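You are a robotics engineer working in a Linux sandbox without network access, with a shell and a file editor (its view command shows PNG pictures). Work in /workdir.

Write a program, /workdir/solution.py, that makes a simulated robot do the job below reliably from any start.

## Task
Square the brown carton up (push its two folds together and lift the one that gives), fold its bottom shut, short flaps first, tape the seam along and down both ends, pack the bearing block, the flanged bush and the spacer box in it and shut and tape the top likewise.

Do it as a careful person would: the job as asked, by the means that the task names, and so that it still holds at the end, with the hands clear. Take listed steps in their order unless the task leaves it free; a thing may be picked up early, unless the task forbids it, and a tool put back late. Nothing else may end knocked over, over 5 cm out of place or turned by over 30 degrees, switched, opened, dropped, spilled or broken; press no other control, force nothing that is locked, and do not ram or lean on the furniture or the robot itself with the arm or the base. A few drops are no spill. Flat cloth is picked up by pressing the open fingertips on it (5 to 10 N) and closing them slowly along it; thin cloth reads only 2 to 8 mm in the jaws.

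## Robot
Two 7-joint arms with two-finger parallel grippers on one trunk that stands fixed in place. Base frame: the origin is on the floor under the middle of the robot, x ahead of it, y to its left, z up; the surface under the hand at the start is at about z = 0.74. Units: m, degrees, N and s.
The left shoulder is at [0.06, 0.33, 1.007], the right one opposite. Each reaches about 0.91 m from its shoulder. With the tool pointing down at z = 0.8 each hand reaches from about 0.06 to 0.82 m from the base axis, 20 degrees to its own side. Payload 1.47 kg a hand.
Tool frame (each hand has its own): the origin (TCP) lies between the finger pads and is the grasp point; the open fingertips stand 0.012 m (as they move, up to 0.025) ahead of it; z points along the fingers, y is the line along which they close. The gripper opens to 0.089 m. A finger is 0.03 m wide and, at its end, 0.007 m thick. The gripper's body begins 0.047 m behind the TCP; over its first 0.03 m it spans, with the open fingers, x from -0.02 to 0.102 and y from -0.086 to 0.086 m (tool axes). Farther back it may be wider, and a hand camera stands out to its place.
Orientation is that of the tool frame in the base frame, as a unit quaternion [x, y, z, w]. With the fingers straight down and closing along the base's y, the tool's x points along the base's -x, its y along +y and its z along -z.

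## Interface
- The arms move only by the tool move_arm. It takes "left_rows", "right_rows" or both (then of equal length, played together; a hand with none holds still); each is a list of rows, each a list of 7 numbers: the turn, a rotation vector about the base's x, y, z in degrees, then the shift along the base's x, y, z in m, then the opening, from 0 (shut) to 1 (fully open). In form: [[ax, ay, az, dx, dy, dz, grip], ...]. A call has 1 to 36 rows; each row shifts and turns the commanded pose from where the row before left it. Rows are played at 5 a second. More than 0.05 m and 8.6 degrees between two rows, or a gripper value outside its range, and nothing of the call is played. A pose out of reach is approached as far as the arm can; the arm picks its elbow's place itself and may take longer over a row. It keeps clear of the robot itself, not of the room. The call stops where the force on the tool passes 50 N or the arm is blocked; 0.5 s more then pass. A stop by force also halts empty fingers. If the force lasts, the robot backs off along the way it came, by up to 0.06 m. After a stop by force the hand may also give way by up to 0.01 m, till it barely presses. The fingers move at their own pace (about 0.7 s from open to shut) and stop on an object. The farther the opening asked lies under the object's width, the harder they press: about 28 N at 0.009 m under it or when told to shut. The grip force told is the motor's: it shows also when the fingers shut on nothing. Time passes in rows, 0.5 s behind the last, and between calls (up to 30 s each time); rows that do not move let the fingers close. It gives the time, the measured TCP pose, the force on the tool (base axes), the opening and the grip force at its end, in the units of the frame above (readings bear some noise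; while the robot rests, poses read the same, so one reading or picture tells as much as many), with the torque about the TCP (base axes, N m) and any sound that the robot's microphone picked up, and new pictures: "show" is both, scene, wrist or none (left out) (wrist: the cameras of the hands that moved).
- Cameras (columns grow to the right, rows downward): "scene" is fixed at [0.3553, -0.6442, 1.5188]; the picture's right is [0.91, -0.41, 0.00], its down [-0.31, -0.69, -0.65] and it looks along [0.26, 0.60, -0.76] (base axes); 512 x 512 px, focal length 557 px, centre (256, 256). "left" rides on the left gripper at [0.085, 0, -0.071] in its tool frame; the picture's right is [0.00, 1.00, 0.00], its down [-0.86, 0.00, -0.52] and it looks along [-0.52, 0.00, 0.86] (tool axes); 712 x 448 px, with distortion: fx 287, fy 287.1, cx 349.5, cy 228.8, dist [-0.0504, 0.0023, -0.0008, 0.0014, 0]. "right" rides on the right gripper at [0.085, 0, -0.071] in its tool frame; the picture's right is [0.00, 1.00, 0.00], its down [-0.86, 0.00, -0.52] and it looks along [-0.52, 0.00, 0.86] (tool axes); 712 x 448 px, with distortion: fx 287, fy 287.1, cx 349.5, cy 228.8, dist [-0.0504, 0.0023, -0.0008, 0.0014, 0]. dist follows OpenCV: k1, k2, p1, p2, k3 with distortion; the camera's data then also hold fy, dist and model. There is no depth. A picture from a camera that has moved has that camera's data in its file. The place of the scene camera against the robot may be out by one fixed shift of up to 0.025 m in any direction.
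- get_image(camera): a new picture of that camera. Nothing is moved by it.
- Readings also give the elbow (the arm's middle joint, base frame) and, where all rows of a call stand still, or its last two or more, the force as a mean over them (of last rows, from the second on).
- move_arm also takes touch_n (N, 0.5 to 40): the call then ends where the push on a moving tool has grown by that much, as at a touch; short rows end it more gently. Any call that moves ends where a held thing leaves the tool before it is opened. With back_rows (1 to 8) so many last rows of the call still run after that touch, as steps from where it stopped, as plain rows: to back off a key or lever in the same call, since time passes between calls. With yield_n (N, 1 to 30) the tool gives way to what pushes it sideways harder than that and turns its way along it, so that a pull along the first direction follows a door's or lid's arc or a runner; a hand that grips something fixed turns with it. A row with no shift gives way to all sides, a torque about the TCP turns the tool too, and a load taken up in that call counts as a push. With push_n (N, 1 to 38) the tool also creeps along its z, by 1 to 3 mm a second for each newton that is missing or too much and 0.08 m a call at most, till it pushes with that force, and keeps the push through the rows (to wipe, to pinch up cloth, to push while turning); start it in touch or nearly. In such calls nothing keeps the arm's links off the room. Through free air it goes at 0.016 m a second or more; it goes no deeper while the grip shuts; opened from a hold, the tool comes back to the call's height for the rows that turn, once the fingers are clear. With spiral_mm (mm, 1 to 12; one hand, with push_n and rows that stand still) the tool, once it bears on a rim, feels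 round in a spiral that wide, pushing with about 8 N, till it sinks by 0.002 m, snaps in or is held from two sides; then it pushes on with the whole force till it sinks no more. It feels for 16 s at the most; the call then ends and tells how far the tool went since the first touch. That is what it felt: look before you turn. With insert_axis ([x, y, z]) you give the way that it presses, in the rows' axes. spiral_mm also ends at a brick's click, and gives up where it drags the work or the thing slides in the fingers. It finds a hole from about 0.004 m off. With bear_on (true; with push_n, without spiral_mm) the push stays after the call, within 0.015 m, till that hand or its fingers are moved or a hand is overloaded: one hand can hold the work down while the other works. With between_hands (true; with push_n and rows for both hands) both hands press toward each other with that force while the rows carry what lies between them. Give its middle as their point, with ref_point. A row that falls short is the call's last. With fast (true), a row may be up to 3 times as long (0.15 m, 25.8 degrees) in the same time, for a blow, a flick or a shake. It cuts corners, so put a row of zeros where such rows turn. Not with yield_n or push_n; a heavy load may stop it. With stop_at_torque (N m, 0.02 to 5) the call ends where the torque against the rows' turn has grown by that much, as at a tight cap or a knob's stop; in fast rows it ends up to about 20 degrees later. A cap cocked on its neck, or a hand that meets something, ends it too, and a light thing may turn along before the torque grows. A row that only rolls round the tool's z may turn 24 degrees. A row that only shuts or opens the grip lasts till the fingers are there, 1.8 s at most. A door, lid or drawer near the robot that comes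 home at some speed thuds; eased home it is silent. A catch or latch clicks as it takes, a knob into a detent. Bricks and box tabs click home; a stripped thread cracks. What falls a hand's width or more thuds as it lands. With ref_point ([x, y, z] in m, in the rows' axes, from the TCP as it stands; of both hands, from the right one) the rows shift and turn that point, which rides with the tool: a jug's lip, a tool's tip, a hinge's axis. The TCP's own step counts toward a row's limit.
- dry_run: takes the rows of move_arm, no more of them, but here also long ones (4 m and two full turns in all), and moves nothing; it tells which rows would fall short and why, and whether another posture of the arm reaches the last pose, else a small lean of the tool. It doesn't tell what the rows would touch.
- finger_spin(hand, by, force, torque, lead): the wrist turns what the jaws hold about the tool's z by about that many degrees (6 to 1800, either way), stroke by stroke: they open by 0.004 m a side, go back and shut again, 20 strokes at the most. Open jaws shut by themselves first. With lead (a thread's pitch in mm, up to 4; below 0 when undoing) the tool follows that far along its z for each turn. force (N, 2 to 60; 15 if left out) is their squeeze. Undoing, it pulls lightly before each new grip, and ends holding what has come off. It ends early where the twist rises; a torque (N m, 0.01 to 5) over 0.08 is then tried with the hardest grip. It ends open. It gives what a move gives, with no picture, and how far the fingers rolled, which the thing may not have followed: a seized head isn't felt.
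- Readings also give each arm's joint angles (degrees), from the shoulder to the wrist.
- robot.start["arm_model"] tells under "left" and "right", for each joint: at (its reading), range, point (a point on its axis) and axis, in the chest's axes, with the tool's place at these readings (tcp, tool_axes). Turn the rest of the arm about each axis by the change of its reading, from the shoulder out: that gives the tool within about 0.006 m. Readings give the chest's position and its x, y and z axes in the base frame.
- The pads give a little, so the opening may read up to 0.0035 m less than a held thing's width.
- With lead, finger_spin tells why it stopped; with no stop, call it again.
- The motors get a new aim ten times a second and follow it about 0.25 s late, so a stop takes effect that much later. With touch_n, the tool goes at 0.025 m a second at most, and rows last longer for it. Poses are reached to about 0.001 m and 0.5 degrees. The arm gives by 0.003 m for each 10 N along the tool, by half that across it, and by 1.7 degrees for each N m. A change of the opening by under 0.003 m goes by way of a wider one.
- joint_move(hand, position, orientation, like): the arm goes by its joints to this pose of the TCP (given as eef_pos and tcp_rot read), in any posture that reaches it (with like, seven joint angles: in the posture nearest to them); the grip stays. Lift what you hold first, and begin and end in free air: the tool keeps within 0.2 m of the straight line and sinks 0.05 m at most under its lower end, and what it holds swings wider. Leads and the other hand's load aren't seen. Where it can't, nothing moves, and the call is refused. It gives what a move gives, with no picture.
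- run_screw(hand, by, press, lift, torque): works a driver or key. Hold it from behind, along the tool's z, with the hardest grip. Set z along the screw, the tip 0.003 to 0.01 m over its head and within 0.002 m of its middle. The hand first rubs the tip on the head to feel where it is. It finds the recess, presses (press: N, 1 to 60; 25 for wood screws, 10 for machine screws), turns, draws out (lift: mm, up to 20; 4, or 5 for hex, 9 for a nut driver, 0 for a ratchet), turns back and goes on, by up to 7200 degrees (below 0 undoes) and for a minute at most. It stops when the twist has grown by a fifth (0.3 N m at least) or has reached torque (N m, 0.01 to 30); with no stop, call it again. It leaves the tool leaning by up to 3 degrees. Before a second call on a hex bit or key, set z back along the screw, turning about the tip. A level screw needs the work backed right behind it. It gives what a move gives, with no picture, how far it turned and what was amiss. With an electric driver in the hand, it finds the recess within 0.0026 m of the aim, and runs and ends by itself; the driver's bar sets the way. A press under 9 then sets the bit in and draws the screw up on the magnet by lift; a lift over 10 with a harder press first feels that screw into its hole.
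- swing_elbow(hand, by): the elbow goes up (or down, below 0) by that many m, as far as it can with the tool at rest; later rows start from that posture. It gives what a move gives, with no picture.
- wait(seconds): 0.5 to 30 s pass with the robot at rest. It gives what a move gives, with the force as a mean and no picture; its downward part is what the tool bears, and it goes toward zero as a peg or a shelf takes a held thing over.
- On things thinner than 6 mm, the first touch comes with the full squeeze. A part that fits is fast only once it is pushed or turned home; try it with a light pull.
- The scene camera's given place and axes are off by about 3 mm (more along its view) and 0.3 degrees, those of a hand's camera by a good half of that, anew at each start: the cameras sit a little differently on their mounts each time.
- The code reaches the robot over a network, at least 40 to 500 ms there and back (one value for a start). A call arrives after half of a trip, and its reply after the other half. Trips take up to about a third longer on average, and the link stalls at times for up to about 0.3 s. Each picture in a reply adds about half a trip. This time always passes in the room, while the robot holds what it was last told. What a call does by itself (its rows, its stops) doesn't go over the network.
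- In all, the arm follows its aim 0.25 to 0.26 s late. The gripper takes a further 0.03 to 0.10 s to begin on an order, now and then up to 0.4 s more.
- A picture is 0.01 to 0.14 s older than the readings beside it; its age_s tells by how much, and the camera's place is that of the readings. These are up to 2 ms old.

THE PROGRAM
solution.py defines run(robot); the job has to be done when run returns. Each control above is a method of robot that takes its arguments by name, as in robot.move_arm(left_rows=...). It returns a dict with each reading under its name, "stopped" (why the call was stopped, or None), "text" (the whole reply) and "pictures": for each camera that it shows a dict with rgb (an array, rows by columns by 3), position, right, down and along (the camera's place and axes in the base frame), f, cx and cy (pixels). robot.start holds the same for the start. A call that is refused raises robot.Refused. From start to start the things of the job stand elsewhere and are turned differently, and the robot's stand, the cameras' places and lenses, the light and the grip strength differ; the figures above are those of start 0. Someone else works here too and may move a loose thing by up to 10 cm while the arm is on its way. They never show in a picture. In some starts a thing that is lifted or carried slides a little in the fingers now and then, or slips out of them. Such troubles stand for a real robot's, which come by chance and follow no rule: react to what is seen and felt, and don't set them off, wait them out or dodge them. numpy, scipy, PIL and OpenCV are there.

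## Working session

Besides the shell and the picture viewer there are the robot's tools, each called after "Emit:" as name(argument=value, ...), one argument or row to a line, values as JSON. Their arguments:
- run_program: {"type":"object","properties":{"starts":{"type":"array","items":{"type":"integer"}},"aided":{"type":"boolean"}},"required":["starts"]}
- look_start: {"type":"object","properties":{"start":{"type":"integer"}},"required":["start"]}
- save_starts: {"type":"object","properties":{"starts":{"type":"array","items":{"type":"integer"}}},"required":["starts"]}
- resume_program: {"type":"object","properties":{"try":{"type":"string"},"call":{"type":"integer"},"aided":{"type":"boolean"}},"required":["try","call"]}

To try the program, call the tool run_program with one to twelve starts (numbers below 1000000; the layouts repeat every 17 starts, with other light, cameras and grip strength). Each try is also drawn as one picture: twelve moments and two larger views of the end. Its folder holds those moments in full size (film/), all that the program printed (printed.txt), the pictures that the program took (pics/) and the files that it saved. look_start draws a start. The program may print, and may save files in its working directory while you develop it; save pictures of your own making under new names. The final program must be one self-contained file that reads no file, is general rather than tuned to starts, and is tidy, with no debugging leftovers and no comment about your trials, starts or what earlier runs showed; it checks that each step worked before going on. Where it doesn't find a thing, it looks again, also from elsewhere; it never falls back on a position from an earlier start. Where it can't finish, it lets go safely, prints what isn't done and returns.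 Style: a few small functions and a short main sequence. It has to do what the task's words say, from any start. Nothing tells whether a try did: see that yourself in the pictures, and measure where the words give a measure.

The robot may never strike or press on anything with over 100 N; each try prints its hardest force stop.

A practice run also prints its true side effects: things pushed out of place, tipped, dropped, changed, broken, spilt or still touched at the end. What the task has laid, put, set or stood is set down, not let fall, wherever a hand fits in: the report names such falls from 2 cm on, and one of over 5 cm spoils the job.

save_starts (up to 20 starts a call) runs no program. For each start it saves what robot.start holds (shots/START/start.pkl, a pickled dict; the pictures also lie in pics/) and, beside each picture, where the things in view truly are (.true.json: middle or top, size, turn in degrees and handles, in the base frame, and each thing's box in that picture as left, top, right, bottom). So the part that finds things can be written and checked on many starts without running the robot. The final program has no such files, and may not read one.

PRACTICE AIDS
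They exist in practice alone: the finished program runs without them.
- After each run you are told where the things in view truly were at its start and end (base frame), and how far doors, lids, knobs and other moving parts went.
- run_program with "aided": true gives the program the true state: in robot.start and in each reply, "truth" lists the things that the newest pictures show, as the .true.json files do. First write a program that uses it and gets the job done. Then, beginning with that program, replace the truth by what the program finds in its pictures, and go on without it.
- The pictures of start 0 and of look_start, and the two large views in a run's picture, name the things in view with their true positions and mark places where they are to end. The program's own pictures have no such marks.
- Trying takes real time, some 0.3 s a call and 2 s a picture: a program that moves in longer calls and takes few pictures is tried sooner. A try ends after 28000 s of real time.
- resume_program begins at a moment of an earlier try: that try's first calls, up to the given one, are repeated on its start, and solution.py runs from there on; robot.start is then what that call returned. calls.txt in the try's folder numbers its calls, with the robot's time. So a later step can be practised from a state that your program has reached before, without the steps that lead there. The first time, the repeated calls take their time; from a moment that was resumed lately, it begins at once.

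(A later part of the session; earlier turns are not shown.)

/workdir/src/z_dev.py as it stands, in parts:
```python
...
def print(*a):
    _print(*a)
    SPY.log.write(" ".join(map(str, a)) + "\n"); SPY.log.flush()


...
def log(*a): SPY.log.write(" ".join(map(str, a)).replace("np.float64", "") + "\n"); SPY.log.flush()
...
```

```bash
cd /workdir/src; cat a_geo.py b_arms.py c_see.py
```

```text
"""Erects the brown carton, tapes its bottom, packs three parts in it and tapes its top."""
import re
from collections import namedtuple
from contextlib import suppress
from copy import copy
from functools import lru_cache
from itertools import product

import cv2
import numpy as np
from numpy.linalg import inv, norm
from scipy.spatial.transform import Rotation

X, Y, UP = np.eye(3)
SIDE = {"left": 1, "right": -1}
TABLE, JAWS = 0.74, 0.089

# Postures of an arm, as joint angles, from which the moves that follow stay within the joints' ranges.
ELBOW_UP = [25, 10, -15, 110, 10, 60, 0]
ELBOW_OUT = [100, -65, -100, 130, -15, 20, -125]
CAMERA_UNDER = [8, 26, 7, 80, 41, 53, 107]

# The carton: half its inner length and width, half the height of its long and short walls.
LENGTH, WIDTH, LONG_WALL, SHORT_WALL = 0.1, 0.075, 0.0505, 0.047
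FLAP, BOARD = 0.075, 0.0035
LID = LONG_WALL + BOARD

# Its shapes. Standing, they are the angles by which the upper flaps are folded in: short, long, short, long.
FLAT, LYING, ON_END, TAPED = "flat", "lying", "on end", "taped"
OPEN, BRACED, HALF_SHUT, FOLDED = (0, 0, 0, 0), (41, 0, 0, 0), (58, 0, 58, 0), (87, 41, 87, 41)


class Trouble(Exception):
    """A step did not work."""


def need(condition, trouble):
    if not condition:
        raise Trouble(trouble)


# ---------------------------------------------------------------- geometry

def sin(degrees):
    return np.sin(np.radians(degrees))


def cos(degrees):
    return np.cos(np.radians(degrees))


def pose(position=(0, 0, 0), axes=np.eye(3)):
    frame = np.eye(4)
    frame[:3, :3], frame[:3, 3] = axes, position
    return frame


def shift(x=0.0, y=0.0, z=0.0):
    return pose([x, y, z])


def turn(degrees, axis=UP):
    return pose(axes=Rotation.from_rotvec(axis * np.radians(degrees)).as_matrix())


def aim(z, x):
    """The turn whose z axis is z and whose x axis is nearest to x."""
    z, y = np.divide(z, norm(z)), np.cross(z, x) / norm(np.cross(z, x))
    return pose(axes=np.column_stack([np.cross(y, z), y, z]))


def above(frame, height):
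    return shift(z=height) @ frame


def placed(frame, points):
    return points @ frame[:3, :3].T + frame[:3, 3]


def heading(frame):
    return np.degrees(np.arctan2(frame[1, 0], frame[0, 0]))


def step(a, b):
    """The turn and shift from pose a to pose b, as a row has them."""
    return np.r_[np.degrees(Rotation.from_matrix(b[:3, :3] @ a[:3, :3].T).as_rotvec()), b[:3, 3] - a[:3, 3]]


def apart(a, b):
    return norm(a[:3, 3] - b[:3, 3])


def between(a, b, share):
    """A level pose part of the way from a to b."""
    return pose(step(a, b)[3:] * share) @ a @ turn(step(a, b)[2] * share)


def wrist(tool):
    """A tool pose as lean, roll and position; blending these never winds the wrist up."""
    axis = np.cross(-UP, tool[:3, 2])
    lean = axis * np.arccos(np.clip(-tool[2, 2], -1, 1)) / max(norm(axis), 1e-9)
    return np.r_[np.degrees(lean), heading(Rotation.from_rotvec(-lean).as_matrix() @ tool[:3, :3]), tool[:3, 3]]


def from_wrist(values):
    return pose(values[4:], Rotation.from_rotvec(np.radians(values[:3])).as_matrix()) @ turn(values[3]) @ aim(-UP, X)


def blend(ways, speed):
    """Row by row, the number of the leg and the hands' poses on their ways."""
    points = np.array([[wrist(tool) for tool in poses] for poses in zip(*ways)])
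    for leg, (start, end) in enumerate(zip(points, points[1:])):
        count = max(max(norm(c[4:]) * 5 / speed, (norm(c[:3]) + abs(c[3])) / 8.5) for c in end - start)
        for values in np.linspace(start, end, int(count) + 2)[1:]:
            yield leg, list(map(from_wrist, values))


def fingertips(y, z, lean, camera, grip):
    """The tool, leaning towards +y, with one edge of its fingertips at (0, y, z).

    The edge is that on the camera's side, which is towards +y (camera = 1) or -y (camera = -1).
    """
    ahead = np.interp(grip, [0, 0.5, 0.65, 0.8, 1], [0.0245, 0.0237, 0.0216, 0.0185, 0.0126])
    return shift(0, y, z) @ aim([0, -sin(lean), -cos(lean)], camera * Y) @ shift(-0.015, 0, -ahead)


def watching(eye, target):
    """The tool pose that has the hand's camera at eye, looking at target."""
    along = np.subtract(target, eye)
    return pose(eye) @ aim(along, np.cross(along, X)) @ inv(shift(0.085, 0, -0.071) @ aim([-0.517, 0, 0.856], Y))


def in_reach(tool, spare=0.03):
    """Whether the left hand can take this pose, with some reach to spare."""
    x, y, z = placed(inv(tool), np.array([0.06, 0.33, 1.007]))
    return np.hypot(np.hypot(x, y) - 0.076, z + 0.247) < 0.65 - spare and -150 < wrist(tool)[3] < 120


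# ---------------------------------------------------------------- moving

class Arms:
    """Moves the hands through poses and keeps the newest readings."""

    def __init__(self, robot):
        self.robot, self.reply, self.heard = robot, robot.start, []
        self.goal = {hand: self.at(hand) for hand in SIDE}
        self.grip = dict.fromkeys(SIDE, 1.0)
        self.brown = {}
        self.loads = {}  # for each hand that carries something, the tool pose that puts it back

    def at(self, hand):
        return pose(self.reply[hand + "_eef_pos"], Rotation.from_quat(self.reply[hand + "_tcp_rot"]).as_matrix())

    def force(self, hand):
        return np.array(self.reply.get(hand + "_mean force", self.reply[hand + "_force"]))

    def width(self, hand):
        return self.reply[hand + "_width"]

    def move(self, ways, speed=0.2, grip=None, settle=False, **options):
        """Takes each hand in ways through its list of poses, the hands in step. Tells whether a touch ended it."""
        if grip is not None:
            self.grip.update(dict.fromkeys(ways, float(grip)))
        path = list(blend([[self.goal[hand], *way] for hand, way in ways.items()], speed))
        path += path[-1:] * (3 if settle else 0)
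        idle = {hand: [self.goal[hand]] for hand in SIDE if hand not in ways}
        while path:
            count = len(path) if len(path) <= 36 else 32
            why = self.play(list(ways), [poses for _, poses in path[:count]], options)
            if why:
                self.move(idle, 0.04)  # a stop takes the push off the other hand too
                leg = path[int(re.search(r"row (\d+)", why)[1]) - 1][0] + ("out of reach" in why)
                rest = {hand: way[leg:] for hand, way in ways.items()}
                return "as was asked" in why or self.move(rest, speed, None, settle, **options)
            path = path[count:]
        return False

    def play(self, hands, path, options):
        """Plays the path in one call. Tells why it ended early, if that was harmless."""
        rows = {hand + "_rows": [] for hand in hands}
        for poses in path:
            for hand, tool in zip(hands, poses):
                rows[hand + "_rows"].append(step(self.goal[hand], tool).tolist() + [self.grip[hand]])
                self.goal[hand] = tool
        reply = self.reply = self.robot.move_arm(**rows, **options)
        self.heard += reply["text"].partition("heard: ")[2].partition("\n")[0].split(", ")
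        why = reply["stopped"] or "".join(re.findall("hand out of reach.*", reply["text"]))
        if why:
            self.reply = self.robot.wait(seconds=0.5)
            self.goal.update({hand: self.at(hand) for hand in (SIDE if reply["stopped"] else hands)})
            lost = [self.loads.pop(hand) for hand in list(self.loads) if f"({hand} hand): the held thing left" in why]
            need(not lost, "a thing slipped out of the fingers")
            need(re.search("as was asked|left the tool|out of reach", why), why)
        return why

    def go(self, hand, *poses, **how):
        return self.move({hand: poses or [self.goal[hand]]}, **how)

    def both(self, place, values, **how):
        """Moves both hands through place(side, value) for each of the values."""
        return self.move({hand: [place(side, value) for value in values] for hand, side in SIDE.items()}, **how)

    def reposture(self, hand, tool, posture=ELBOW_UP):
        """Goes to a pose in free air with the arm in about this posture."""
        self.reply = self.robot.joint_move(hand=hand, position=tool[:3, 3].tolist(), like=posture,
                                           orientation=Rotation.from_matrix(tool[:3, :3]).as_quat().tolist())
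        self.goal[hand] = self.at(hand) if self.reply["stopped"] else tool
        need(not self.reply["stopped"], self.reply["stopped"])

    def take(self, hand, tool, width):
        """Comes down on a thing of this width and grips it at the tool pose. Tells whether it is held."""
        opening = min(1, (width + 0.026) / JAWS)
        self.go(hand, above(tool, 0.1), above(tool, 0.05), grip=opening)
        if not self.go(hand, tool, touch_n=6):
            self.go(hand, grip=0)
            if abs(self.width(hand) - width) < 0.005:
                self.loads[hand] = tool
                return True
            self.go(hand, grip=opening)
        self.go(hand, above(tool, 0.11))
        return False

    def set_down(self, hand, tool, start=0.03):
        """Lowers the hand's load by feel from this height over the tool pose, and lets go once it stands."""
        self.go(hand, above(tool, start), speed=0.15)
        stands = self.go(hand, above(tool, -0.012), speed=0.02, touch_n=3)
        need(stands and apart(self.at(hand), tool) < 0.045, "a thing could not be set down")
        del self.loads[hand]
        self.go(hand, grip=max(0.05, self.width(hand) + 0.005) / JAWS)  # any wider, the knuckles jam in the carton

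    def look(self, *hands):
        self.move({hand: [self.goal[hand]] for hand in hands})
        pictures = {hand: self.robot.get_image(camera=hand)["pictures"][hand] for hand in hands}
        return [View(picture, self.brown.setdefault(hand, brown_of(picture))) for hand, picture in pictures.items()]


# ---------------------------------------------------------------- seeing

def blurred(image, width):
    return cv2.GaussianBlur(np.float32(image), (0, 0), width)


def sample(image, pixels):
    return cv2.remap(image, np.float32(pixels.real), np.float32(pixels.imag), cv2.INTER_LINEAR)


def tints_of(rgb):
    """Each pixel's brightness, redness and blueness, as logarithms."""
    red, green, blue = cv2.split(np.log(blurred(rgb, 0.7) + 8))
    return np.dstack([green, red - green, blue - green])


def brown_of(picture):
    """The table's tints in a picture that it mostly fills; they take out a camera's colour cast."""
    return np.median(tints_of(picture["rgb"][120:280, 160:550]), axis=(0, 1))


class View:
    """A picture without distortion, its tints relative to the table's."""

    def __init__(self, picture, brown):
        lens = np.array([[picture["f"], 0, picture["cx"]], [0, picture["fy"], picture["cy"]], [0, 0, 1]])
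        rgb, distortion = picture["rgb"], np.float64(picture["dist"])
        maps = cv2.initUndistortRectifyMap(lens, distortion, None, lens, rgb.shape[1::-1], cv2.CV_32F)
        self.tints = tints_of(cv2.remap(rgb, *maps, cv2.INTER_CUBIC, borderMode=cv2.BORDER_REPLICATE)) - brown
        self.matrix = lens @ [picture["right"], picture["down"], picture["along"]]
        self.eye = np.array(picture["position"])

    def pixels(self, points):
        """Where points show, as column + 1j * row."""
        u, v, depth = np.moveaxis((points - self.eye) @ self.matrix.T, -1, 0)
        return (u + 1j * v) / np.maximum(depth, 0.01)

    def into(self, carton):
        """What shows through the open carton's mouth, its tints relative to those of the shaded card."""
        corners = np.array([[1, 1, 1], [1, -1, 1], [-1, -1, 1], [-1, 1, 1]]) * [WIDTH, LENGTH, LID + FLAP]
        mouth = self.pixels(placed(carton, corners))
        inside = cv2.fillPoly(np.zeros(self.tints.shape[:2]), [np.int32(np.c_[mouth.real, mouth.imag])], 1) > 0
        view = copy(self)
        view.tints = np.zeros_like(self.tints)
        if inside.any():
            view.tints[inside] = self.tints[inside] - np.median(self.tints[inside], axis=0)
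        return view

    def outlines(self, colour, height, least, most):
        """The patches of a colour whose area is in these bounds, as x and y at this height over the table."""
        mask = cv2.morphologyEx(np.uint8(COLOURS[colour](*cv2.split(self.tints))), cv2.MORPH_OPEN, np.ones((2, 2)))
        for contour in cv2.findContours(mask, cv2.RETR_EXTERNAL, cv2.CHAIN_APPROX_NONE)[0]:
            rays = np.c_[contour[:, 0], np.ones(len(contour))] @ inv(self.matrix).T
            depths = (self.eye[2] - TABLE - height) / np.maximum(-rays[:, 2:], 0.05)
            outline = np.float32(self.eye[:2] + rays[:, :2] * depths)
            if least < cv2.contourArea(outline) < most:
                yield outline

    def support(self, pairs, blur):
        """How well the picture bears out an edge through each of these pairs of near points."""
        at, beside = np.moveaxis(self.pixels(pairs), -1, 0)
        along = beside - at + 1e-9
        return (sample(self.edges(round(blur, 1)), at) @ [1, 1j] * np.conj(along) / along).real

    @lru_cache(8)
    def edges(self, blur):
        """How sharp an edge each pixel lies on, as a vector that turns twice as fast as the edge."""
        layers = np.dstack([self.tints[..., 0], 3 * blurred(self.tints[..., 1:], 0.8)])
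        down, right = np.gradient(layers, axis=(0, 1))
        edges = ((down - 1j * right) ** 2).sum(2)
        edges /= abs(edges) + blurred(abs(edges), 3) + 3e-4
        return blurred(np.dstack([edges.real, edges.imag]), blur)


class Model:
    """A thing's edges: those of flat panels, each given by three corners, and of rings (radius, z) in a frame."""

    def __init__(self, panels=(), rings=(), frame=pose(), arc=(0, 360)):
        self.panels = [placed(frame, corners) for corners in panels]
        sides = [side for a, b, c in self.panels for side in ((a, b), (a, c), (b, b + c - a), (c, b + c - a))]
        spacing = max([0.0] + [norm(b - a) for a, b in sides]) / 16
        lines = [np.linspace(a, b, int(norm(b - a) / spacing) + 3)[1:] for a, b in sides]
        round_it = np.linspace(*arc, 41)
        lines += [placed(frame, np.c_[r * cos(round_it), r * sin(round_it), z + 0 * round_it]) for r, z in rings]
        self.pairs = np.vstack([np.stack([line, line + np.gradient(line, axis=0) / 10], 1)[:-1] for line in lines])

    def seen_from(self, eye):
        pairs = self.pairs
        for a, b, c in self.panels:
            u, v, far = ((pairs[:, 0] - eye) @ np.linalg.pinv([b - a, c - a, a - eye])).T
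            pairs = pairs[(far < 1.015) | (np.minimum(u, v) < 0) | (np.maximum(u, v) > far)]
        return pairs

    def fit(self, views, guess, reach, twist, grain):
        """Shifts and turns the guess in its xy plane, in ever finer steps. Gives the best score and its pose."""
        for grain, angle in (grain, 3.0), (grain / 2.7, 1.1), (grain / 8, 0.4):
            count = int(reach / grain)
            grid = grain * np.mgrid[-count:count + 1, -count:count + 1].reshape(2, -1).T @ guess[:3, :2].T
            turned = [guess @ turn(degrees) for degrees in np.arange(-twist, twist + 0.1, angle)]
            scores = 0
            for view in views:
                eye = placed(inv(guess), view.eye)
                pairs, blur = self.seen_from(eye), 0.5 + 100 * grain / norm(eye)
                moved = (placed(frame, pairs) + grid[:, None, None] for frame in turned)
                scores += np.array([view.support(points, blur).mean(1) for points in moved])
            best = np.unravel_index(scores.argmax(), scores.shape)
            guess, reach, twist = pose(grid[best[1]]) @ turned[best[0]], 1.6 * grain, min(twist, 1.6 * angle)
        return scores[best] / len(views), guess


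def panel(frame, half, height):
    """A panel that stands on the frame's x axis."""
    return placed(frame, np.array([[-half, 0, 0], [half, 0, 0], [-half, 0, height]]))


def box(x, y, low, high, frame=pose()):
    """The four walls and the lid of a box that reaches x and y from its middle."""
    walls = [panel(frame @ turn(90 * quarter) @ shift(0, b, low), a, high - low)
             for quarter, (a, b) in enumerate(2 * [(x, y), (y, x)])]
    return walls + [panel(frame @ shift(0, y, high) @ turn(90, X), x, 2 * y)]


def hinge(carton, yaw):
    """A flap's hinge, y pointing outward: yaw 0 and 180 are the short flaps, 90 and 270 the long ones."""
    return carton @ turn(yaw) @ (shift(0, WIDTH, LONG_WALL) if yaw % 180 else shift(0, LENGTH, SHORT_WALL))


def flap_panel(yaw, angle):
    return panel(hinge(pose(), yaw) @ turn(angle, X) @ shift(y=BOARD / 2), LENGTH if yaw % 180 else WIDTH, FLAP)


def carton_model(shape, floor):
    """The carton with its middle at the origin, on a table at z = floor."""
    if shape == FLAT:
        return Model([panel(shift(0, -0.05, 0.01) @ turn(90, X), LONG_WALL + FLAP, far) for far in (0.2, -0.152)])
    if shape == LYING:
        return Model(box(LONG_WALL + FLAP, LENGTH, floor, -floor, pose(axes=[X, Y - 0.08 * UP, UP])))
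    if shape == ON_END:
        return Model(box(WIDTH + 0.002, 0.088, floor, -floor, shift(y=0.036)))
    if shape == TAPED:
        return Model(box(WIDTH + 0.002, LENGTH + 0.001, floor, LID) + box(0.024, LENGTH, floor, LID)[4:])
    return Model(box(WIDTH + 0.002, LENGTH + 0.002, floor, 0.049)[:4] + list(map(flap_panel, (0, 90, 180, 270), shape)))


def tape_shows(views, carton):
    """Whether the lid is redder all along its seam than beside it."""
    seam = placed(carton, np.array([[[x, y, LID] for y in np.linspace(-0.085, 0.085, 7)] for x in (0, -0.05, 0.05)]))
    redness = np.array([sample(blurred(view.tints[..., 1], 1.5), view.pixels(seam)) for view in views])
    return (redness[:, 0] - redness[:, 1:].max(1)).max(0).min() > 0.07


def find_carton(views, shape, guess, wide):
    """The carton's pose, if it has this shape."""
    reach, twist = (0.22, 60) if wide else (0.125, 21)
    score, found = carton_model(shape, TABLE - guess[2, 3]).fit(views, guess, reach, twist, 0.008)
    return found if score > 0.21 and (shape != TAPED or tape_shows(views, found)) else None


COLOURS = {"wood": lambda bright, red, blue: (bright > -0.6) & (abs(red) < 0.08) & (abs(blue) < 0.15),
           "white": lambda bright, red, blue: (bright > -0.2) & (red < -0.07) & (red > -0.35) & (blue > 0.16),
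           "blue": lambda bright, red, blue: (red < -0.42) & (blue > 0.55),
           "brass": lambda bright, red, blue: (blue + red < -0.17) & (red < 0.15),
           "red": lambda bright, red, blue: (red > 0.4) & (blue > 0)}


def find_room(views):
    """The x of the table's near edge, and that of the leaflet's foot."""
    def nearest(colour):
        outlines = [outline for view in views for outline in view.outlines(colour, 0, 0.02, np.inf)]
        points = np.vstack([[[1.0, 0]]] + outlines)
        return points[abs(points[:, 1]) < 0.25, 0]
    edge, foot = nearest("wood").min(), nearest("white")
    return edge, foot[foot > min(edge + 0.2, 0.99)].min()


# A way in which a thing can lie: its model, how far that can be turned,
# and the thing's width for fingers that close along y and along x.
Lie = namedtuple("Lie", "model twist widths")

# The gun's frame has its origin on top of the roll's hub and its x axis along the handle.
GUN, HUB = "tape gun", shift(z=0.053)
HANDLE = shift(-0.124, -0.027, -0.024)
ROLL = [(0.0135, 0.004), (0.0375, -0.001), (0.0545, -0.001)]
PLATE = box(0.052, 0.031, 0, -0.052, shift(-0.025, -0.015))[4:]
GUN_FLAT = Lie(Model(box(0.064, 0.01, -0.006, 0.014, HANDLE), ROLL, HUB), 66, (0.022, 1))
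GUN_REVERSED = Lie(Model(box(0.064, 0.01, -0.006, 0.014, HANDLE), ROLL[1:2], turn(180) @ HUB), 114, (0.022, 1))
GUN_ON_EDGE = Lie(Model(box(0.064, 0.011, -0.015, 0.015, HANDLE), [(0.0545, -0.001), (0.0545, -0.049)],
                        shift(z=0.018) @ turn(-6.4, Y) @ turn(90, X) @ inv(HANDLE), (0, 180)), 180, (0.033, 1))
GUN_PLATE_UP = Lie(Model(box(0.064, 0.01, 0.006, -0.014, HANDLE) + PLATE, [(0.0375, -0.049), (0.0545, -0.049)],
                         shift(0.009, 0, 0.028) @ turn(180, X) @ inv(HANDLE), (20, 160)), 180, (0.022, 1))

BUSH = [(0.0165, 0.03), (0.0115, 0.03), (0.023, 0.005)]
BUSH_UPRIGHT = Lie(Model((), BUSH), 0, (0.033, 0.033))
BUSH_ON_SIDE = Lie(Model((), BUSH, shift(0, 0.015, 0.023) @ turn(104, X)), 180, (0.03, 1))


def brick(width, height):
    return Lie(Model(box(0.035, width / 2, 0, height)), 90, (width, 0.07))


# Each thing's colour, with the height and the area at which it shows, and the ways in which the thing can lie.
THINGS = {GUN: ("red", 0.05, 0.004, [GUN_FLAT, GUN_REVERSED, GUN_ON_EDGE, GUN_PLATE_UP]),
          "flanged bush": ("brass", 0.015, 0.0012, [BUSH_UPRIGHT, BUSH_ON_SIDE]),
          "bearing block": ("blue", 0.02, 0.003, [brick(0.04, 0.026), brick(0.026, 0.04)]),
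          "spacer box": ("white", 0.025, 0.003, [brick(0.045, 0.03), brick(0.03, 0.045)])}


def find(views, name):
    """A thing's place and the way it lies: the best fit at any patch of its colour."""
    colour, height, area, lies = THINGS[name]
    best, found = 0.35, None
    for view in views:
        for outline in view.outlines(colour, height, area / 3, area * 2.5):
            (x, y), _ = cv2.minEnclosingCircle(outline)
            for lie in lies if 0.28 < x < 0.95 and -0.85 < y < 0.75 else ():
                score, place = lie.model.fit([view], shift(x, y, TABLE), 0.017, lie.twist, 0.004)
                if score > best:
                    best, found = score, (place, lie)
    return found


def gun_in_hand(view, expected):
    """Where the gun is, if it has slid or swung between the fingers."""
    score, place = Model((), ROLL, turn(-90, X)).fit([view], expected @ turn(90, X), 0.025, 15, 0.002)
    need(score > 0.15, "the tape gun does not sit in the hand as it should")
    return place @ turn(-90, X)
```

```bash
cd /workdir/src; cat x6.py x7.py off.py; cat z_dev.py; cat ../dev/sm.sh ../dev/lg.sh ../dev/mont.py; ls ../runs | tail -30
```

```text
def probe(job):
    arms = job.arms
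    arms.brown = BROWN
    job.work = shift(0.56, 0, TABLE); job.shape = TAPED
    job.carton = job.work @ shift(z=LONG_WALL + FLAP) @ turn(68)
    job.gun_home = job.seen[GUN] = shift(0.633, -0.547, TABLE) @ turn(33); job.lie[GUN] = GUN_FLAT
    see_carton(job, TAPED, job.carton)
BROWN = {h: np.float32(v) for h, v in {'left': [4.873085021972656, 0.20334482192993164, -0.38548898696899414], 'right': [4.782140254974365, 0.26018404960632324, -0.4547460079193115]}.items()}

def drop(job, back, f):
    if (back, f) in DONE: return
    arms = job.arms; roller = Roller(arms, job.carton)
    arms.reposture("right", roller.ready, CAMERA_UNDER)
    take_gun(job)
    if back:
        arms.go("right", roller.ready, roller.tool([0, 0.14, 0.1], 40))
    path = [p[0] for _, p in blend([[arms.goal["right"], above(arms.loads["right"], 0.3) if back else roller.ready]], 0.2)]
    n = int(f * len(path)); arms.go("right", *path[:n - 2]); arms.loads.clear(); DONE.append((back, f))
    arms.go("right", *path[n - 2:n + 1], grip=0.45)
    print("dropped", back, f, SPY.n); let_go(arms); see_carton(job, TAPED, job.carton)
DONE = []
STEPS[:] = [("probe", probe), ("back", put_gun_back)]

def relay(job, x, y, h, flip):
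    arms = job.arms
    def grip(g): return pick(job, "right", GUN, lambda: (job.seen[GUN] @ g, 0.022))
    if flip:
        turn_over(job if setattr(job, "gun_home", job.seen[GUN]) is None else 0, grip(on_part(shift(-0.158, -0.027), 5))); let_go(arms); see_carton(job, TAPED, job.carton); locate(job, "right", GUN)
        g = on_part(shift(0.036), 0)
    else:
        job.gun_home = job.seen[GUN]; g = on_part(shift(-0.095, -0.027), 0)
    tool = grip(g); end = shift(x, y, TABLE) @ turn(h) @ (shift(-0.133) if flip else pose()) @ g
    arms.go("right", above(tool, 0.06), above(end, 0.06)); arms.set_down("right", end); let_go(arms); see_carton(job, TAPED, job.carton)
    print("relaid", h, flip, SPY.n); job.seen[GUN], job.lie[GUN] = job.gun_home, GUN_FLAT
for a in [(0.6, -0.5, 120, 0), (0.58, -0.5, -110, 0), (0.56, -0.55, 175, 0), (0.65, -0.5, -10, 1), (0.6, -0.52, -100, 1), (0.56, -0.55, 170, 1)]: STEPS += [("relay", relay, *a), ("back", put_gun_back)]
for b, f in [(0,.45),(0,.6),(0,.75)]: STEPS += [("drop", drop, b, f), ("back", put_gun_back)]

def probe(job):
    arms = job.arms
    arms.brown = BROWN
    job.work = shift(0.56, 0, TABLE); job.shape = TAPED
    job.carton = job.work @ shift(z=LONG_WALL + FLAP) @ turn(68)
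    job.gun_home = job.seen[GUN] = shift(0.633, -0.547, TABLE) @ turn(33); job.lie[GUN] = GUN_FLAT
    see_carton(job, TAPED, job.carton)
BROWN = {h: np.float32(v) for h, v in {'left': [4.873085021972656, 0.20334482192993164, -0.38548898696899414], 'right': [4.782140254974365, 0.26018404960632324, -0.4547460079193115]}.items()}

def drop(job, back, f):
    if (back, f) in DONE: return
    arms = job.arms; roller = Roller(arms, job.carton)
    arms.reposture("right", roller.ready, CAMERA_UNDER)
    take_gun(job)
    if back:
        arms.go("right", roller.ready, roller.tool([0, 0.14, 0.1], 40))
    path = [p[0] for _, p in blend([[arms.goal["right"], above(arms.loads["right"], 0.3) if back else roller.ready]], 0.2)]
    n = int(f * len(path)); arms.go("right", *path[:n - 2]); arms.loads.clear(); DONE.append((back, f))
    arms.go("right", *path[n - 2:n + 1], grip=0.45)
    print("dropped", back, f, SPY.n); let_go(arms); see_carton(job, TAPED, job.carton)
DONE = []
STEPS[10:] = []

def relay(job, x, y, h, flip):
    arms = job.arms
    def grip(g): return pick(job, "right", GUN, lambda: (job.seen[GUN] @ g, 0.022))
    if job.lie[GUN] is not GUN_FLAT: put_gun_back(job)
    if flip:
        turn_over(job if setattr(job, "gun_home", job.seen[GUN]) is None else 0, grip(on_part(shift(-0.14, -0.027), 5))); let_go(arms); see_carton(job, TAPED, job.carton); locate(job, "right", GUN)
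        g = on_part(shift(0.036), 0)
    else:
        job.gun_home = job.seen[GUN]; g = on_part(shift(-0.095, -0.027), 0)
    tool = grip(g); end = shift(x, y, TABLE) @ turn(h) @ (shift(-0.133) if flip else pose()) @ g
    arms.go("right", above(tool, 0.06), above(end, 0.06)); arms.set_down("right", end); let_go(arms); see_carton(job, TAPED, job.carton)
    print("relaid", h, flip, SPY.n); job.seen[GUN], job.lie[GUN] = job.gun_home, GUN_FLAT
for a in [(0.65, -0.45, -10, 1), (0.62, -0.48, -100, 1), (0.56, -0.45, 165, 1)]: STEPS += [("relay", relay, *a), ("back", put_gun_back)]
for b, f in [(0,.45),(0,.6),(0,.75)]: STEPS += [("drop", drop, b, f), ("back", put_gun_back)]
"""offline helpers"""
import sys, glob, pickle, json, re, numpy as np, cv2, importlib, subprocess
from PIL import Image
src = ''.join(open(f'/workdir/src/{f}.py').read() for f in ('a_geo', 'b_arms', 'c_see', 'd_job'))
exec(src)
dev = open('/workdir/src/z_dev.py').read()
exec(dev[dev.index('def true_carton'):dev.index('_find, _find_carton')])
np.set_printoptions(precision=3, suppress=True, linewidth=200)
def load(f):
    p = json.load(open(f[:-4] + '.json')); p['rgb'] = np.array(Image.open(f).convert('RGB')); p['file'] = f; return p
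def looks(run, kinds=None):
    d = glob.glob(f'/workdir/runs/{run}*')[0]
    calls = [int(l.split()[0]) for l in open(d + '/log.txt') if re.match(r'\d+ t=\d+ get_i', l)]
    files = sorted(glob.glob(d + '/pics/*.png'), key=lambda f: int(f.split('/')[-1].split('_')[0]))
    fs = dict(zip(calls[::-1], files[::-1]))
    first = sorted(x for x in glob.glob('/workdir/runs/*_' + d.split('_')[-1]) if glob.glob(x + '/pics/005_left.png') and glob.glob(x + '/log.txt'))[0]
    brown = {h: brown_of(load(glob.glob(f'{first}/pics/00[56]_{h}.png')[0])) for h in SIDE}
    for L in pickle.load(open(d + '/looks.pkl', 'rb')):
        if kinds and L['kind'] not in kinds: continue
        ns = L.get('ns') or list(range(L['n'] - L['k'] + 1, L['n'] + 1))
        if any(n not in fs for n in ns): continue
        ps = [load(fs[n]) for n in ns]
        yield dict(L, run=d.split('/')[-1], raw=ps, pics=[View(p, brown[p['file'][:-4].split('_')[-1]]) for p in ps], brown=[brown[p['file'][:-4].split('_')[-1]] for p in ps])
def save(im, f='/workdir/v/a.png'): Image.fromarray(np.uint8(np.clip(im, 0, 255))).save(f)
def sheet(ims, nc, scale=1.0):
    ims = [cv2.resize(np.uint8(np.clip(i, 0, 255)), None, fx=scale, fy=scale, interpolation=cv2.INTER_AREA) for i in ims]
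    ims += [ims[0] * 0] * (-len(ims) % nc)
    save(np.vstack([np.hstack(ims[i:i + nc]) for i in range(0, len(ims), nc)]))
def rgb_of(L, k):
    t = L['pics'][k].tints + L['brown'][k]
    return np.ascontiguousarray(np.clip(np.exp(np.dstack([t[..., 0] + t[..., 1], t[..., 0], t[..., 0] + t[..., 2]])) - 8, 0, 255).astype(np.uint8))
def norm_look(L):
    sh, g, t = L['shape'], L['guess'], L['true']
    if 'across' in sh: sh, g, t = sh.split()[0], g @ turn(90), t @ turn(90)
    if sh == 'open' and g[2, 3] > 0.85: sh = 'locked'
    if sh == 'on end' and L['run'] < '036': g, t = g @ turn(90), t @ turn(90)
    return dict(open=OPEN, locked=BRACED, folded=FOLDED, shut=TAPED, **{'half shut': HALF_SHUT}).get(sh, sh), g, t


# ================================================================ DEV
import pickle, sys, base64, traceback, time as _time
import warnings; warnings.simplefilter("ignore")
np.set_printoptions(precision=4, suppress=True, linewidth=200)
FL = ["left bottom flap", "right bottom flap", "front bottom flap", "back bottom flap", "left top flap", "right top flap", "front top flap", "back top flap"]
LIM = np.array([[-175, 175], [-116, 118], [-175, 175], [-3, 181], [-175, 175], [-95, 178], [-175, 175]])


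class Spy:
    def __init__(s, robot):
        s.r, s.start, s.Refused, s.n, s.truth, s.t, s.looks, s.arms = robot, robot.start, robot.Refused, CFG.get("call", 0), {}, robot.start.get("time", 0), [], None
        s.log = open("log.txt", "w")

    def where(s):
        fs = [f for f in traceback.extract_stack() if f.name not in ("move", "play", "go", "both", "call", "where", "look", "reposture", "attempt", "traced", "<lambda>", "<listcomp>")]
        return "/".join(f"{f.name}:{f.lineno}" for f in fs[-2:] if f.name != "run")

    def __getattr__(s, name):
        def call(**kw):
            s.n += 1
            r = getattr(s.r, name)(**kw)
            s.t = r.get("time") or s.t
            t = r.get("truth")
            for x in ((t["things"] if isinstance(t, dict) else t) if t else []):
                s.truth[x["name"]] = dict(x, t=s.t, n=s.n)
            line = f"{s.n} t={s.t:.0f} {name[:5]} {s.where()}"
            flag = ""
            if "left_eef_pos" in r:
                for h in SIDE:
                    if h + "_rows" in kw or kw.get("hand") == h or norm(r[h + "_force"]) > 3:
                        T = pose(r[h + "_eef_pos"], Rotation.from_quat(r[h + "_tcp_rot"]).as_matrix())
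                        e = step(s.arms.goal[h], T) * (name == "move_arm" and not r["stopped"])
                        F = np.array(r.get(h + "_mean force", r[h + "_force"]))
                        q = np.array(r[h + "_joint angles"])
                        line += f" |{h[0]} p={np.round(T[:3, 3], 3).tolist()} e={np.round(e[3:] * 1000).astype(int).tolist()},{norm(e[:3]):.0f} F={F.round(1).tolist()} w={r[h + '_width'] * 1000:.1f}/{r[h + '_finger_force']:.1f} J={np.round(q).astype(int).tolist()}".replace(", ", ",")
                        if norm(e[3:]) > 0.005 + 0.001 * norm(F) and not r["stopped"] or norm(e[:3]) > 5: flag += " ERR"
                        if np.minimum(q - LIM[:, 0], LIM[:, 1] - q).min() < 6: flag += " LIM"
                        if norm(F) > 28: flag += " FORCE"
                hd = r["text"].partition("heard: ")[2].partition("\n")[0]
                if hd: line += " heard " + hd
                if hd.replace("rip", "").replace("snap", "").strip(", "): flag += " SOUND"
                if r["stopped"]:
                    line += " STOP " + r["stopped"][11:70]
                    if "as was asked" not in r["stopped"] and ("left the tool" not in r["stopped"] or any(h + " hand" in r["stopped"] for h in s.arms.loads)): flag += " STOP"
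            if "out of reach" in r["text"]: flag += " ERR"
            if "ERR" in flag and not r["stopped"]: flag += " TEXT " + repr([l for l in r["text"].split("\n") if not l.startswith(("left_", "right_", "chest", "time"))])[:300]
            s.log.write(line + flag + "\n"); s.log.flush()
            for p in (r.get("pictures") or {}).values(): p["n"] = s.n
            return r
        return call

    def fresh(s):
        return {k: x for k, x in s.truth.items() if x["n"] >= s.n - 1}

    def state(s):
        T = s.fresh()
        g = lambda n: f"{T['brown carton ' + n]['now']:.0f}" if "brown carton " + n in T else "?"
        return " ".join(["walls", g("left wall"), g("right wall"), g("back wall"), "bot"] + [g(n) for n in FL[:4]] + ["top"] + [g(n) for n in FL[4:]])


_print = print
def print(*a):
    _print(*a)
    SPY.log.write(" ".join(map(str, a)) + "\n"); SPY.log.flush()


def true_carton(T, shape, guess):
    if shape == "flat":
        if "brown carton" in T:
            c = T["brown carton"]
            return shift(*c["centre"][:2], TABLE) @ turn(c["yaw"] + 90), 0
        a, b = np.array(T["brown carton left bottom flap"]["pivot"]), np.array(T["brown carton back bottom flap"]["pivot"])
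        ax = np.array(T["brown carton left wall"]["axis"])
        return shift(*a[:2], TABLE) @ aim(UP, -ax) @ shift(0.047, -0.025), 0
    loc = {"brown carton": [0, 0, -0.07675], "brown carton back wall": [0, 0, 0.07675], "brown carton left wall": [0, 0.10175, 0], "brown carton right wall": [0, -0.10175, 0]}
    P, Q = [], []
    for n, x in T.items():
        if n in loc:
            P.append(loc[n]); Q.append(x["centre"])
        elif n.endswith("flap") and n.startswith("brown"):
            w, e = n.split()[2:4]
            s = 1 if e == "top" else -1
            P.append({"left": [s * .047, .1, 0], "right": [s * .047, -.1, 0], "front": [s * .0505, 0, -.075], "back": [s * .0505, 0, .075]}[w]); Q.append(x["pivot"])
    P, Q = np.array(P), np.array(Q)
    R = Rotation.align_vectors(Q - Q.mean(0), P - P.mean(0))[0].as_matrix()
    c = Q.mean(0) - R @ P.mean(0)
    axes = np.c_[R, -R].T
    return shift(c[0], c[1], guess[2, 3]) @ aim(UP, axes[np.argmax(axes @ guess[:3, 0])]), (round(c[2] - guess[2, 3], 4), round(np.degrees(np.arccos(min(1, axes[:, 2].max()))), 1))


def true_thing(T, name):
    x = T.get("red tape gun" if name == "tape gun" else name)
    if x is None: return None
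    if name == "tape gun": return pose(x["centre"]) @ turn(x["yaw"]) @ shift(0.035, 0.011, -0.029)
    return shift(*x["centre"][:2], TABLE) @ turn(0 if "bush" in name else x["yaw"])


def fmt(T):
    return "None" if T is None else f"({T[0, 3]:.3f},{T[1, 3]:.3f},{heading(T):.1f})"


def dif(A, B, sym=360):
    if A is None or B is None: return "n/a"
    D = inv(A) @ B
    return f"[{D[0, 3] * 1000:.1f},{D[1, 3] * 1000:.1f},{(heading(D) + sym / 2) % sym - sym / 2:.1f}]"


_find, _find_carton, _fit, _vinit, _gih, _roll = find, find_carton, Model.fit, View.__init__, gun_in_hand, Roller.roll
SC = []
def log(*a): SPY.log.write(" ".join(map(str, a)).replace("np.float64", "") + "\n"); SPY.log.flush()
def fit(*a):
    r = _fit(*a); SC.append(round(float(r[0]), 2)); return r
def vinit(self, picture, brown):
    _vinit(self, picture, brown); self.n = picture["n"]
def roll(self, *a):
    r = _roll(self, *a); log("  rolled", a[-1], "rips", r, "offset", (self.offset * 1000).round(1)); return r
Model.fit, View.__init__, Roller.roll = fit, vinit, roll
def gun_in_hand(view, e):
    g = _gih(view, e); log("  inhand", ((inv(e @ ROLLER) @ g @ ROLLER)[:3, 3] * 1000).round(1), step(e, g)[:3].round(1), SC[-1]); return g


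def find(views, name):
    SC.clear()
    v = _find(views, name)
    t = true_thing(SPY.fresh(), name)
    SPY.looks.append(dict(kind=name, n=SPY.n, ns=[w.n for w in views], truth=SPY.fresh(), got=v and (v[0], v[1].widths)))
    log("  see", SPY.n, name, "true", fmt(t), "vis", fmt(v and v[0]), v and f"lie{THINGS[name][3].index(v[1])}", dif(t, v and v[0], 180), sorted(SC)[::-1][:3])
    return v


def find_carton(views, shape, guess, wide):
    v = _find_carton(views, shape, guess, wide)
    try:
        t, extra = true_carton(SPY.fresh(), shape, guess)
    except Exception:
        t, extra = None, ""
    SPY.looks.append(dict(kind="carton", shape=shape, guess=guess, n=SPY.n, ns=[w.n for w in views], truth=SPY.fresh(), true=t, got=v))
    log(f"  carton {SPY.n} {shape}: score {SC[-1]} off plan {dif(guess, v)}", f"err {dif(t, v)} {extra} {SPY.state()}" if t is not None else "")
    return v


def peek(*cams):
    for cam in cams:
        SPY.get_image(camera=cam)
    print("  peek", SPY.n, SPY.state())


def run(robot):
    global SPY
    SPY = Spy(robot)
    if "state" in CFG:
        job, arms = Job.__new__(Job), Arms.__new__(Arms)
        job.__dict__, arms.__dict__ = pickle.loads(base64.b64decode(CFG["state"]))
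        job.arms, arms.robot = arms, SPY
        job.lie = {n: THINGS[n][3][getattr(job, "lie", {}).get(n, 0)] for n in THINGS}
    else:
        job = Job(SPY)
    SPY.arms = job.arms
    states = {}
    def keep(i):
        a = {k: v for k, v in job.arms.__dict__.items() if k != "robot"}
        a["reply"] = {k: v for k, v in a["reply"].items() if k not in ("pictures", "truth")}
        states[i] = (SPY.n, pickle.dumps(({k: v if k != "lie" else {n: THINGS[n][3].index(l) for n, l in v.items()} for k, v in job.__dict__.items() if k != "arms"}, a)))
    def traced(job, do, *a):
        try:
            do(job, *a)
        except (Trouble, robot.Refused) as e:
            print("TROUBLE", SPY.n, STEPS[i][0], repr(e)[:160], [f"{f.name}:{f.lineno}" for f in traceback.extract_tb(e.__traceback__)][1:3])
            if CFG.get("once"): raise SystemError
            raise
    try:
        for i in range(CFG.get("first", 0), min(len(STEPS), CFG.get("last", 99) + 1)):
            keep(i)
            log(f"S{i} {STEPS[i][0]} call {SPY.n} t={SPY.t:.0f}" + (f" work {fmt(job.work)}" if i == 1 else ""))
            e = attempt(job, traced, *STEPS[i][1:])
            if e:
                print("GAVE UP", i, STEPS[i][0], e); break
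        else:
            keep(i + 1)
            print(f"DONE call {SPY.n} t={SPY.t:.0f}")
    except Exception:
        print(traceback.format_exc()[-300:])
    pickle.dump(states, open("states.pkl", "wb")); pickle.dump(SPY.looks, open("looks.pkl", "wb"))
#!/bin/bash
# sm.sh RUN : flags and scores of each try
for d in /workdir/runs/$1*; do f=$d/log.txt
echo "== $(basename $d) $(grep -o 'work ([^)]*)' $f) minscore $(grep '  carton' $f | grep -o 'score [0-9.]*' | sort | head -2 | cut -c7- | xargs) rips $(grep rolled $f | awk '{print $4}' | xargs) $(grep -h inhand $f | sed 's/\] \[.*\]/]/' | xargs) LIM $(grep -c LIM $f)"
grep -h "ERR\|FORCE\|SOUND\| STOP$\|vis None\|plan n/a" $f | sed 's/ J=[^ ]*//g; s/ move_//' | cut -c1-${2:-230} | head -${3:-6}
done
#!/bin/bash
# lg.sh RUN from to [nojoints]
f=$(ls -d /workdir/runs/$1* | head -1)/log.txt
awk -v a=$2 -v b=$3 '$1+0>=a && $1+0<=b' $f | sed 's/ move_//' | if [ -n "$4" ]; then sed 's/ J=[^ ]*//g'; else cat; fi
#!/usr/bin/env python3
"""mont.py cols width files... -> v/a.png"""
import sys,os
from PIL import Image, ImageDraw
nc=int(sys.argv[1]); w=int(sys.argv[2]); fs=sys.argv[3:]
ims=[]
for f in fs:
    crop=None
    if '@' in f: f,c=f.split('@'); crop=tuple(int(x) for x in c.split(','))
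    im=Image.open(f).convert('RGB')
    if crop: im=im.crop(crop)
    ims.append((im,f))
h=int(w*min(im.height/im.width for im,_ in ims))
nr=(len(ims)+nc-1)//nc
M=Image.new('RGB',(w*nc,h*nr))
for k,(im,f) in enumerate(ims):
    s=min(w/im.width,h/im.height)
    im=im.resize((int(im.width*s),int(im.height*s)),Image.LANCZOS)
    d=ImageDraw.Draw(im); p=f.split('/'); d.text((3,3),(p[-3][4:]+' ' if len(p)>2 else '')+p[-1][:-4],fill=(0,255,255))
    M.paste(im,((k%nc)*w,(k//nc)*h))
M.save('/workdir/v/a.png')
049_start111
049_start112
049_start114
049_start115
049_start116
049_start117
049_start118
049_start119
049_start120
049_start121
050_start115
051_start200
051_start201
051_start202
051_start203
051_start204
051_start205
051_start206
051_start207
051_start208
051_start209
051_start210
051_start211
052_start204
053_start204
054_start204
055_start204
056_start204
057_start35
058_start35
```

```bash
cd /workdir; ls runs/058_start35/pics | tail -30; grep -n "see\|TROUBLE\|dropped\|relaid" runs/058_start35/log.txt | tail -30 | cut -c1-200; dev/lg.sh 058 450 485 1 | cut -c1-220
```

```text
488_right.json
488_right.png
506_left.json
506_left.png
507_right.json
507_right.png
510_right.json
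510_right.png
513_right.json
513_right.png
516_right.json
516_right.png
521_right.json
521_right.png
539_left.json
539_left.png
540_right.json
540_right.png
543_right.json
543_right.png
546_right.json
546_right.png
550_right.json
550_right.png
553_right.json
553_right.png
556_right.json
556_right.png
559_right.json
559_right.png
264:429 t=894 get_i see_carton:522
269:  see 432 tape gun true (0.659,-0.454,-78.0) vis None None n/a []
273:  see 435 tape gun true (0.659,-0.454,-78.0) vis (0.638,-0.325,-77.5) lie3 [-130.6,6.3,0.5] [0.51, 0.27, 0.21]
282:TROUBLE 443 back Trouble('a thing slipped out of the fingers') ['put_gun_back:909', 'take_gun:861']
287:448 t=945 move_ see_carton:519 |l p=[0.549,0.21,1.107] e=[0,0,-1],0 F=[0.2,0.3,-0.4] w=88.5/0.1 J=[18,-18,-12,126,38,45,-7] |r p=[0.549,-0.21,1.107] e=[1,0,-1],0 F=[-0.5,-0.1,0.0] w=88.7/0.2 J=[23
288:449 t=946 joint see_carton:521 |l p=[0.549,0.21,1.109] e=[0,0,0],0 F=[0.3,-0.5,-0.5] w=88.5/0.1 J=[17,-18,-12,126,38,45,-7]
289:450 t=947 joint see_carton:521 |r p=[0.549,-0.21,1.109] e=[0,0,0],0 F=[0.5,0.3,0.9] w=88.7/0.0 J=[20,-18,-14,126,37,45,-7]
290:451 t=948 move_ see_carton:522 |l p=[0.549,0.21,1.109] e=[0,0,0],0 F=[0.0,0.0,-0.0] w=88.5/0.0 J=[17,-18,-12,126,38,45,-7] |r p=[0.549,-0.21,1.109] e=[0,0,0],0 F=[-0.1,0.0,-0.1] w=88.7/0.1 J=[20,-
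291:452 t=948 get_i see_carton:522
292:453 t=948 get_i see_carton:522
297:  see 456 tape gun true (0.584,-0.506,61.0) vis None None n/a []
301:  see 459 tape gun true (0.584,-0.506,61.0) vis None None n/a [0.25, 0.23, 0.19]
305:  see 462 tape gun true (0.584,-0.506,61.0) vis (0.530,-0.627,60.5) lie2 [-132.2,-11.0,-0.5] [0.37, 0.21, 0.19]
310:  see 466 tape gun true (0.584,-0.506,61.0) vis (0.539,-0.616,60.9) lie2 [-118.6,-13.6,-0.1] [0.35, 0.21, 0.19]
320:TROUBLE 475 back Trouble('the tape gun did not lie ready to hand') ['put_gun_back:909', 'take_gun:862']
325:480 t=1008 move_ see_carton:519 |l p=[0.549,0.211,1.108] e=[0,0,-1],0 F=[0.1,0.2,0.6] w=88.5/0.1 J=[17,-18,-12,126,38,45,-7] |r p=[0.548,-0.212,1.109] e=[0,-2,1],0 F=[-0.1,-1.6,0.8] w=88.9/0.1 J=[
326:481 t=1009 joint see_carton:521 |l p=[0.549,0.21,1.108] e=[0,0,0],0 F=[0.1,-0.1,0.2] w=88.5/0.1 J=[17,-18,-12,126,38,45,-7]
327:482 t=1013 joint see_carton:521 |r p=[0.548,-0.21,1.109] e=[0,0,0],0 F=[0.1,0.1,-0.4] w=88.9/0.1 J=[20,-18,-14,126,37,44,-6]
328:483 t=1014 move_ see_carton:522 |l p=[0.549,0.21,1.108] e=[0,0,0],0 F=[-0.1,-0.2,-0.1] w=88.5/0.0 J=[17,-18,-12,126,38,45,-7] |r p=[0.548,-0.21,1.109] e=[0,0,0],0 F=[-0.0,0.1,0.1] w=88.9/0.1 J=[20
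329:484 t=1014 get_i see_carton:522
330:485 t=1014 get_i see_carton:522
335:  see 488 tape gun true None vis None None n/a []
339:  see 491 tape gun true None vis None None n/a []
343:  see 494 tape gun true None vis None None n/a []
347:  see 497 tape gun true None vis None None n/a []
351:  see 500 tape gun true None vis None None n/a []
355:  see 503 tape gun true None vis None None n/a []
356:  see 503 tape gun true None vis None None n/a []
357:TROUBLE 503 back Trouble('the tape gun is not to be seen') ['put_gun_back:909', 'take_gun:856']
362:GAVE UP 13 back the tape gun is not to be seen
450 t=947 joint see_carton:521 |r p=[0.549,-0.21,1.109] e=[0,0,0],0 F=[0.5,0.3,0.9] w=88.7/0.0
451 t=948 see_carton:522 |l p=[0.549,0.21,1.109] e=[0,0,0],0 F=[0.0,0.0,-0.0] w=88.5/0.0 |r p=[0.549,-0.21,1.109] e=[0,0,0],0 F=[-0.1,0.0,-0.1] w=88.7/0.1
452 t=948 get_i see_carton:522
453 t=948 get_i see_carton:522
454 t=954 take_gun:856/pick:540 |r p=[0.637,-0.316,0.885] e=[1,0,1],0 F=[0.3,-0.9,0.4] w=88.7/0.1
455 t=956 pick:541/locate:492 |r p=[0.637,-0.316,0.885] e=[1,0,1],0 F=[0.4,-0.1,0.2] w=88.7/0.0
456 t=956 get_i pick:541/locate:492
457 t=960 pick:541/locate:496 |r p=[0.478,-0.349,1.091] e=[0,1,-1],0 F=[-0.6,0.7,-0.6] w=88.7/0.0
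458 t=961 pick:541/locate:497 |r p=[0.478,-0.35,1.091] e=[1,0,0],0 F=[0.2,-0.1,0.3] w=88.7/0.2
459 t=961 get_i pick:541/locate:497
460 t=964 pick:541/locate:496 |r p=[0.578,-0.499,1.088] e=[0,1,-3],0 F=[-0.7,0.3,0.4] w=88.7/0.1
461 t=966 pick:541/locate:497 |r p=[0.578,-0.499,1.089] e=[0,1,-3],0 F=[-0.2,-0.3,0.1] w=88.7/0.0
462 t=966 get_i pick:541/locate:497
463 t=970 take_gun:856/pick:545 |r p=[0.636,-0.314,0.996] e=[0,2,0],0 F=[-0.4,-1.2,0.6] w=88.7/0.1
464 t=976 take_gun:856/pick:540 |r p=[0.531,-0.624,0.887] e=[-1,1,0],0 F=[0.1,0.1,-0.3] w=88.7/0.0
465 t=977 pick:541/locate:492 |r p=[0.531,-0.623,0.886] e=[-1,1,-1],0 F=[-0.1,-0.2,-0.0] w=88.7/0.1
466 t=977 get_i pick:541/locate:492
467 t=980 pick:543/take:213 |r p=[0.538,-0.613,0.827] e=[-2,1,0],0 F=[0.4,0.4,0.1] w=59.0/0.1
468 t=983 pick:543/take:214 |r p=[0.54,-0.612,0.778] e=[0,2,1],0 F=[-1.1,0.7,-0.5] w=59.0/0.2
469 t=985 pick:543/take:215 |r p=[0.54,-0.612,0.778] e=[-1,2,1],0 F=[-0.2,0.0,0.1] w=34.1/22.6
470 t=990 take_gun:861/lay_flat:823 |r p=[0.514,-0.598,0.788] e=[0,1,1],1 F=[-0.3,0.4,-4.3] w=33.2/22.0
471 t=991 take_gun:861/lay_flat:825 |r p=[0.514,-0.597,0.787] e=[0,2,0],0 F=[-0.4,0.4,-1.2] w=55.4/4.1
472 t=994 take_gun:861/lay_flat:826 |r p=[0.497,-0.606,0.812] e=[0,0,0],0 F=[-1.7,0.2,-1.9] w=54.0/1.7 STOP row 10 (right hand): the held thing left the tool; the comm
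473 t=995 wait take_gun:861/lay_flat:826
474 t=996 take_gun:861/lay_flat:826 |l p=[0.549,0.21,1.108] e=[0,0,0],0 F=[0.8,1.0,0.6] w=88.5/0.1
475 t=998 take_gun:861/lay_flat:826 |r p=[0.487,-0.613,0.829] e=[0,0,-1],0 F=[-0.2,0.8,-2.4] w=53.6/1.1
476 t=999 let_go:981 |r p=[0.487,-0.613,0.829] e=[0,0,-1],0 F=[0.4,0.7,-2.2] w=53.9/1.1
477 t=1002 let_go:982 |r p=[0.487,-0.612,1.051] e=[0,1,1],0 F=[-0.4,0.2,-0.5] w=53.1/0.0 heard thud SOUND
478 t=1003 let_go:981 |l p=[0.549,0.21,1.108] e=[0,0,0],0 F=[-0.1,0.0,-0.1] w=88.5/0.1
479 t=1004 let_go:982 |l p=[0.55,0.21,1.159] e=[1,0,1],0 F=[-0.2,0.2,-0.2] w=88.5/0.0
480 t=1008 see_carton:519 |l p=[0.549,0.211,1.108] e=[0,0,-1],0 F=[0.1,0.2,0.6] w=88.5/0.1 |r p=[0.548,-0.212,1.109] e=[0,-2,1],0 F=[-0.1,-1.6,0.8] w=88.9/0.1
481 t=1009 joint see_carton:521 |l p=[0.549,0.21,1.108] e=[0,0,0],0 F=[0.1,-0.1,0.2] w=88.5/0.1
482 t=1013 joint see_carton:521 |r p=[0.548,-0.21,1.109] e=[0,0,0],0 F=[0.1,0.1,-0.4] w=88.9/0.1
483 t=1014 see_carton:522 |l p=[0.549,0.21,1.108] e=[0,0,0],0 F=[-0.1,-0.2,-0.1] w=88.5/0.0 |r p=[0.548,-0.21,1.109] e=[0,0,0],0 F=[-0.0,0.1,0.1] w=88.9/0.1
484 t=1014 get_i see_carton:522
485 t=1014 get_i see_carton:522
```

```bash
cd /workdir; python3 - <<'E'
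import glob,re
d='runs/058_start35'
calls = [int(l.split()[0]) for l in open(d + '/log.txt') if re.match(r'\d+ t=\d+ get_i', l)]
files = sorted(glob.glob(d + '/pics/*.png'), key=lambda f: int(f.split('/')[-1].split('_')[0]))
fs = dict(zip(calls[::-1], files[::-1]))
import subprocess
print(subprocess.getoutput(f'dev/mont.py 2 712 {fs[435]} {fs[459]} {fs[462]} {fs[466]}'), fs[462], fs[466])
E
```

```text
 runs/058_start35/pics/516_right.png runs/058_start35/pics/521_right.png
```

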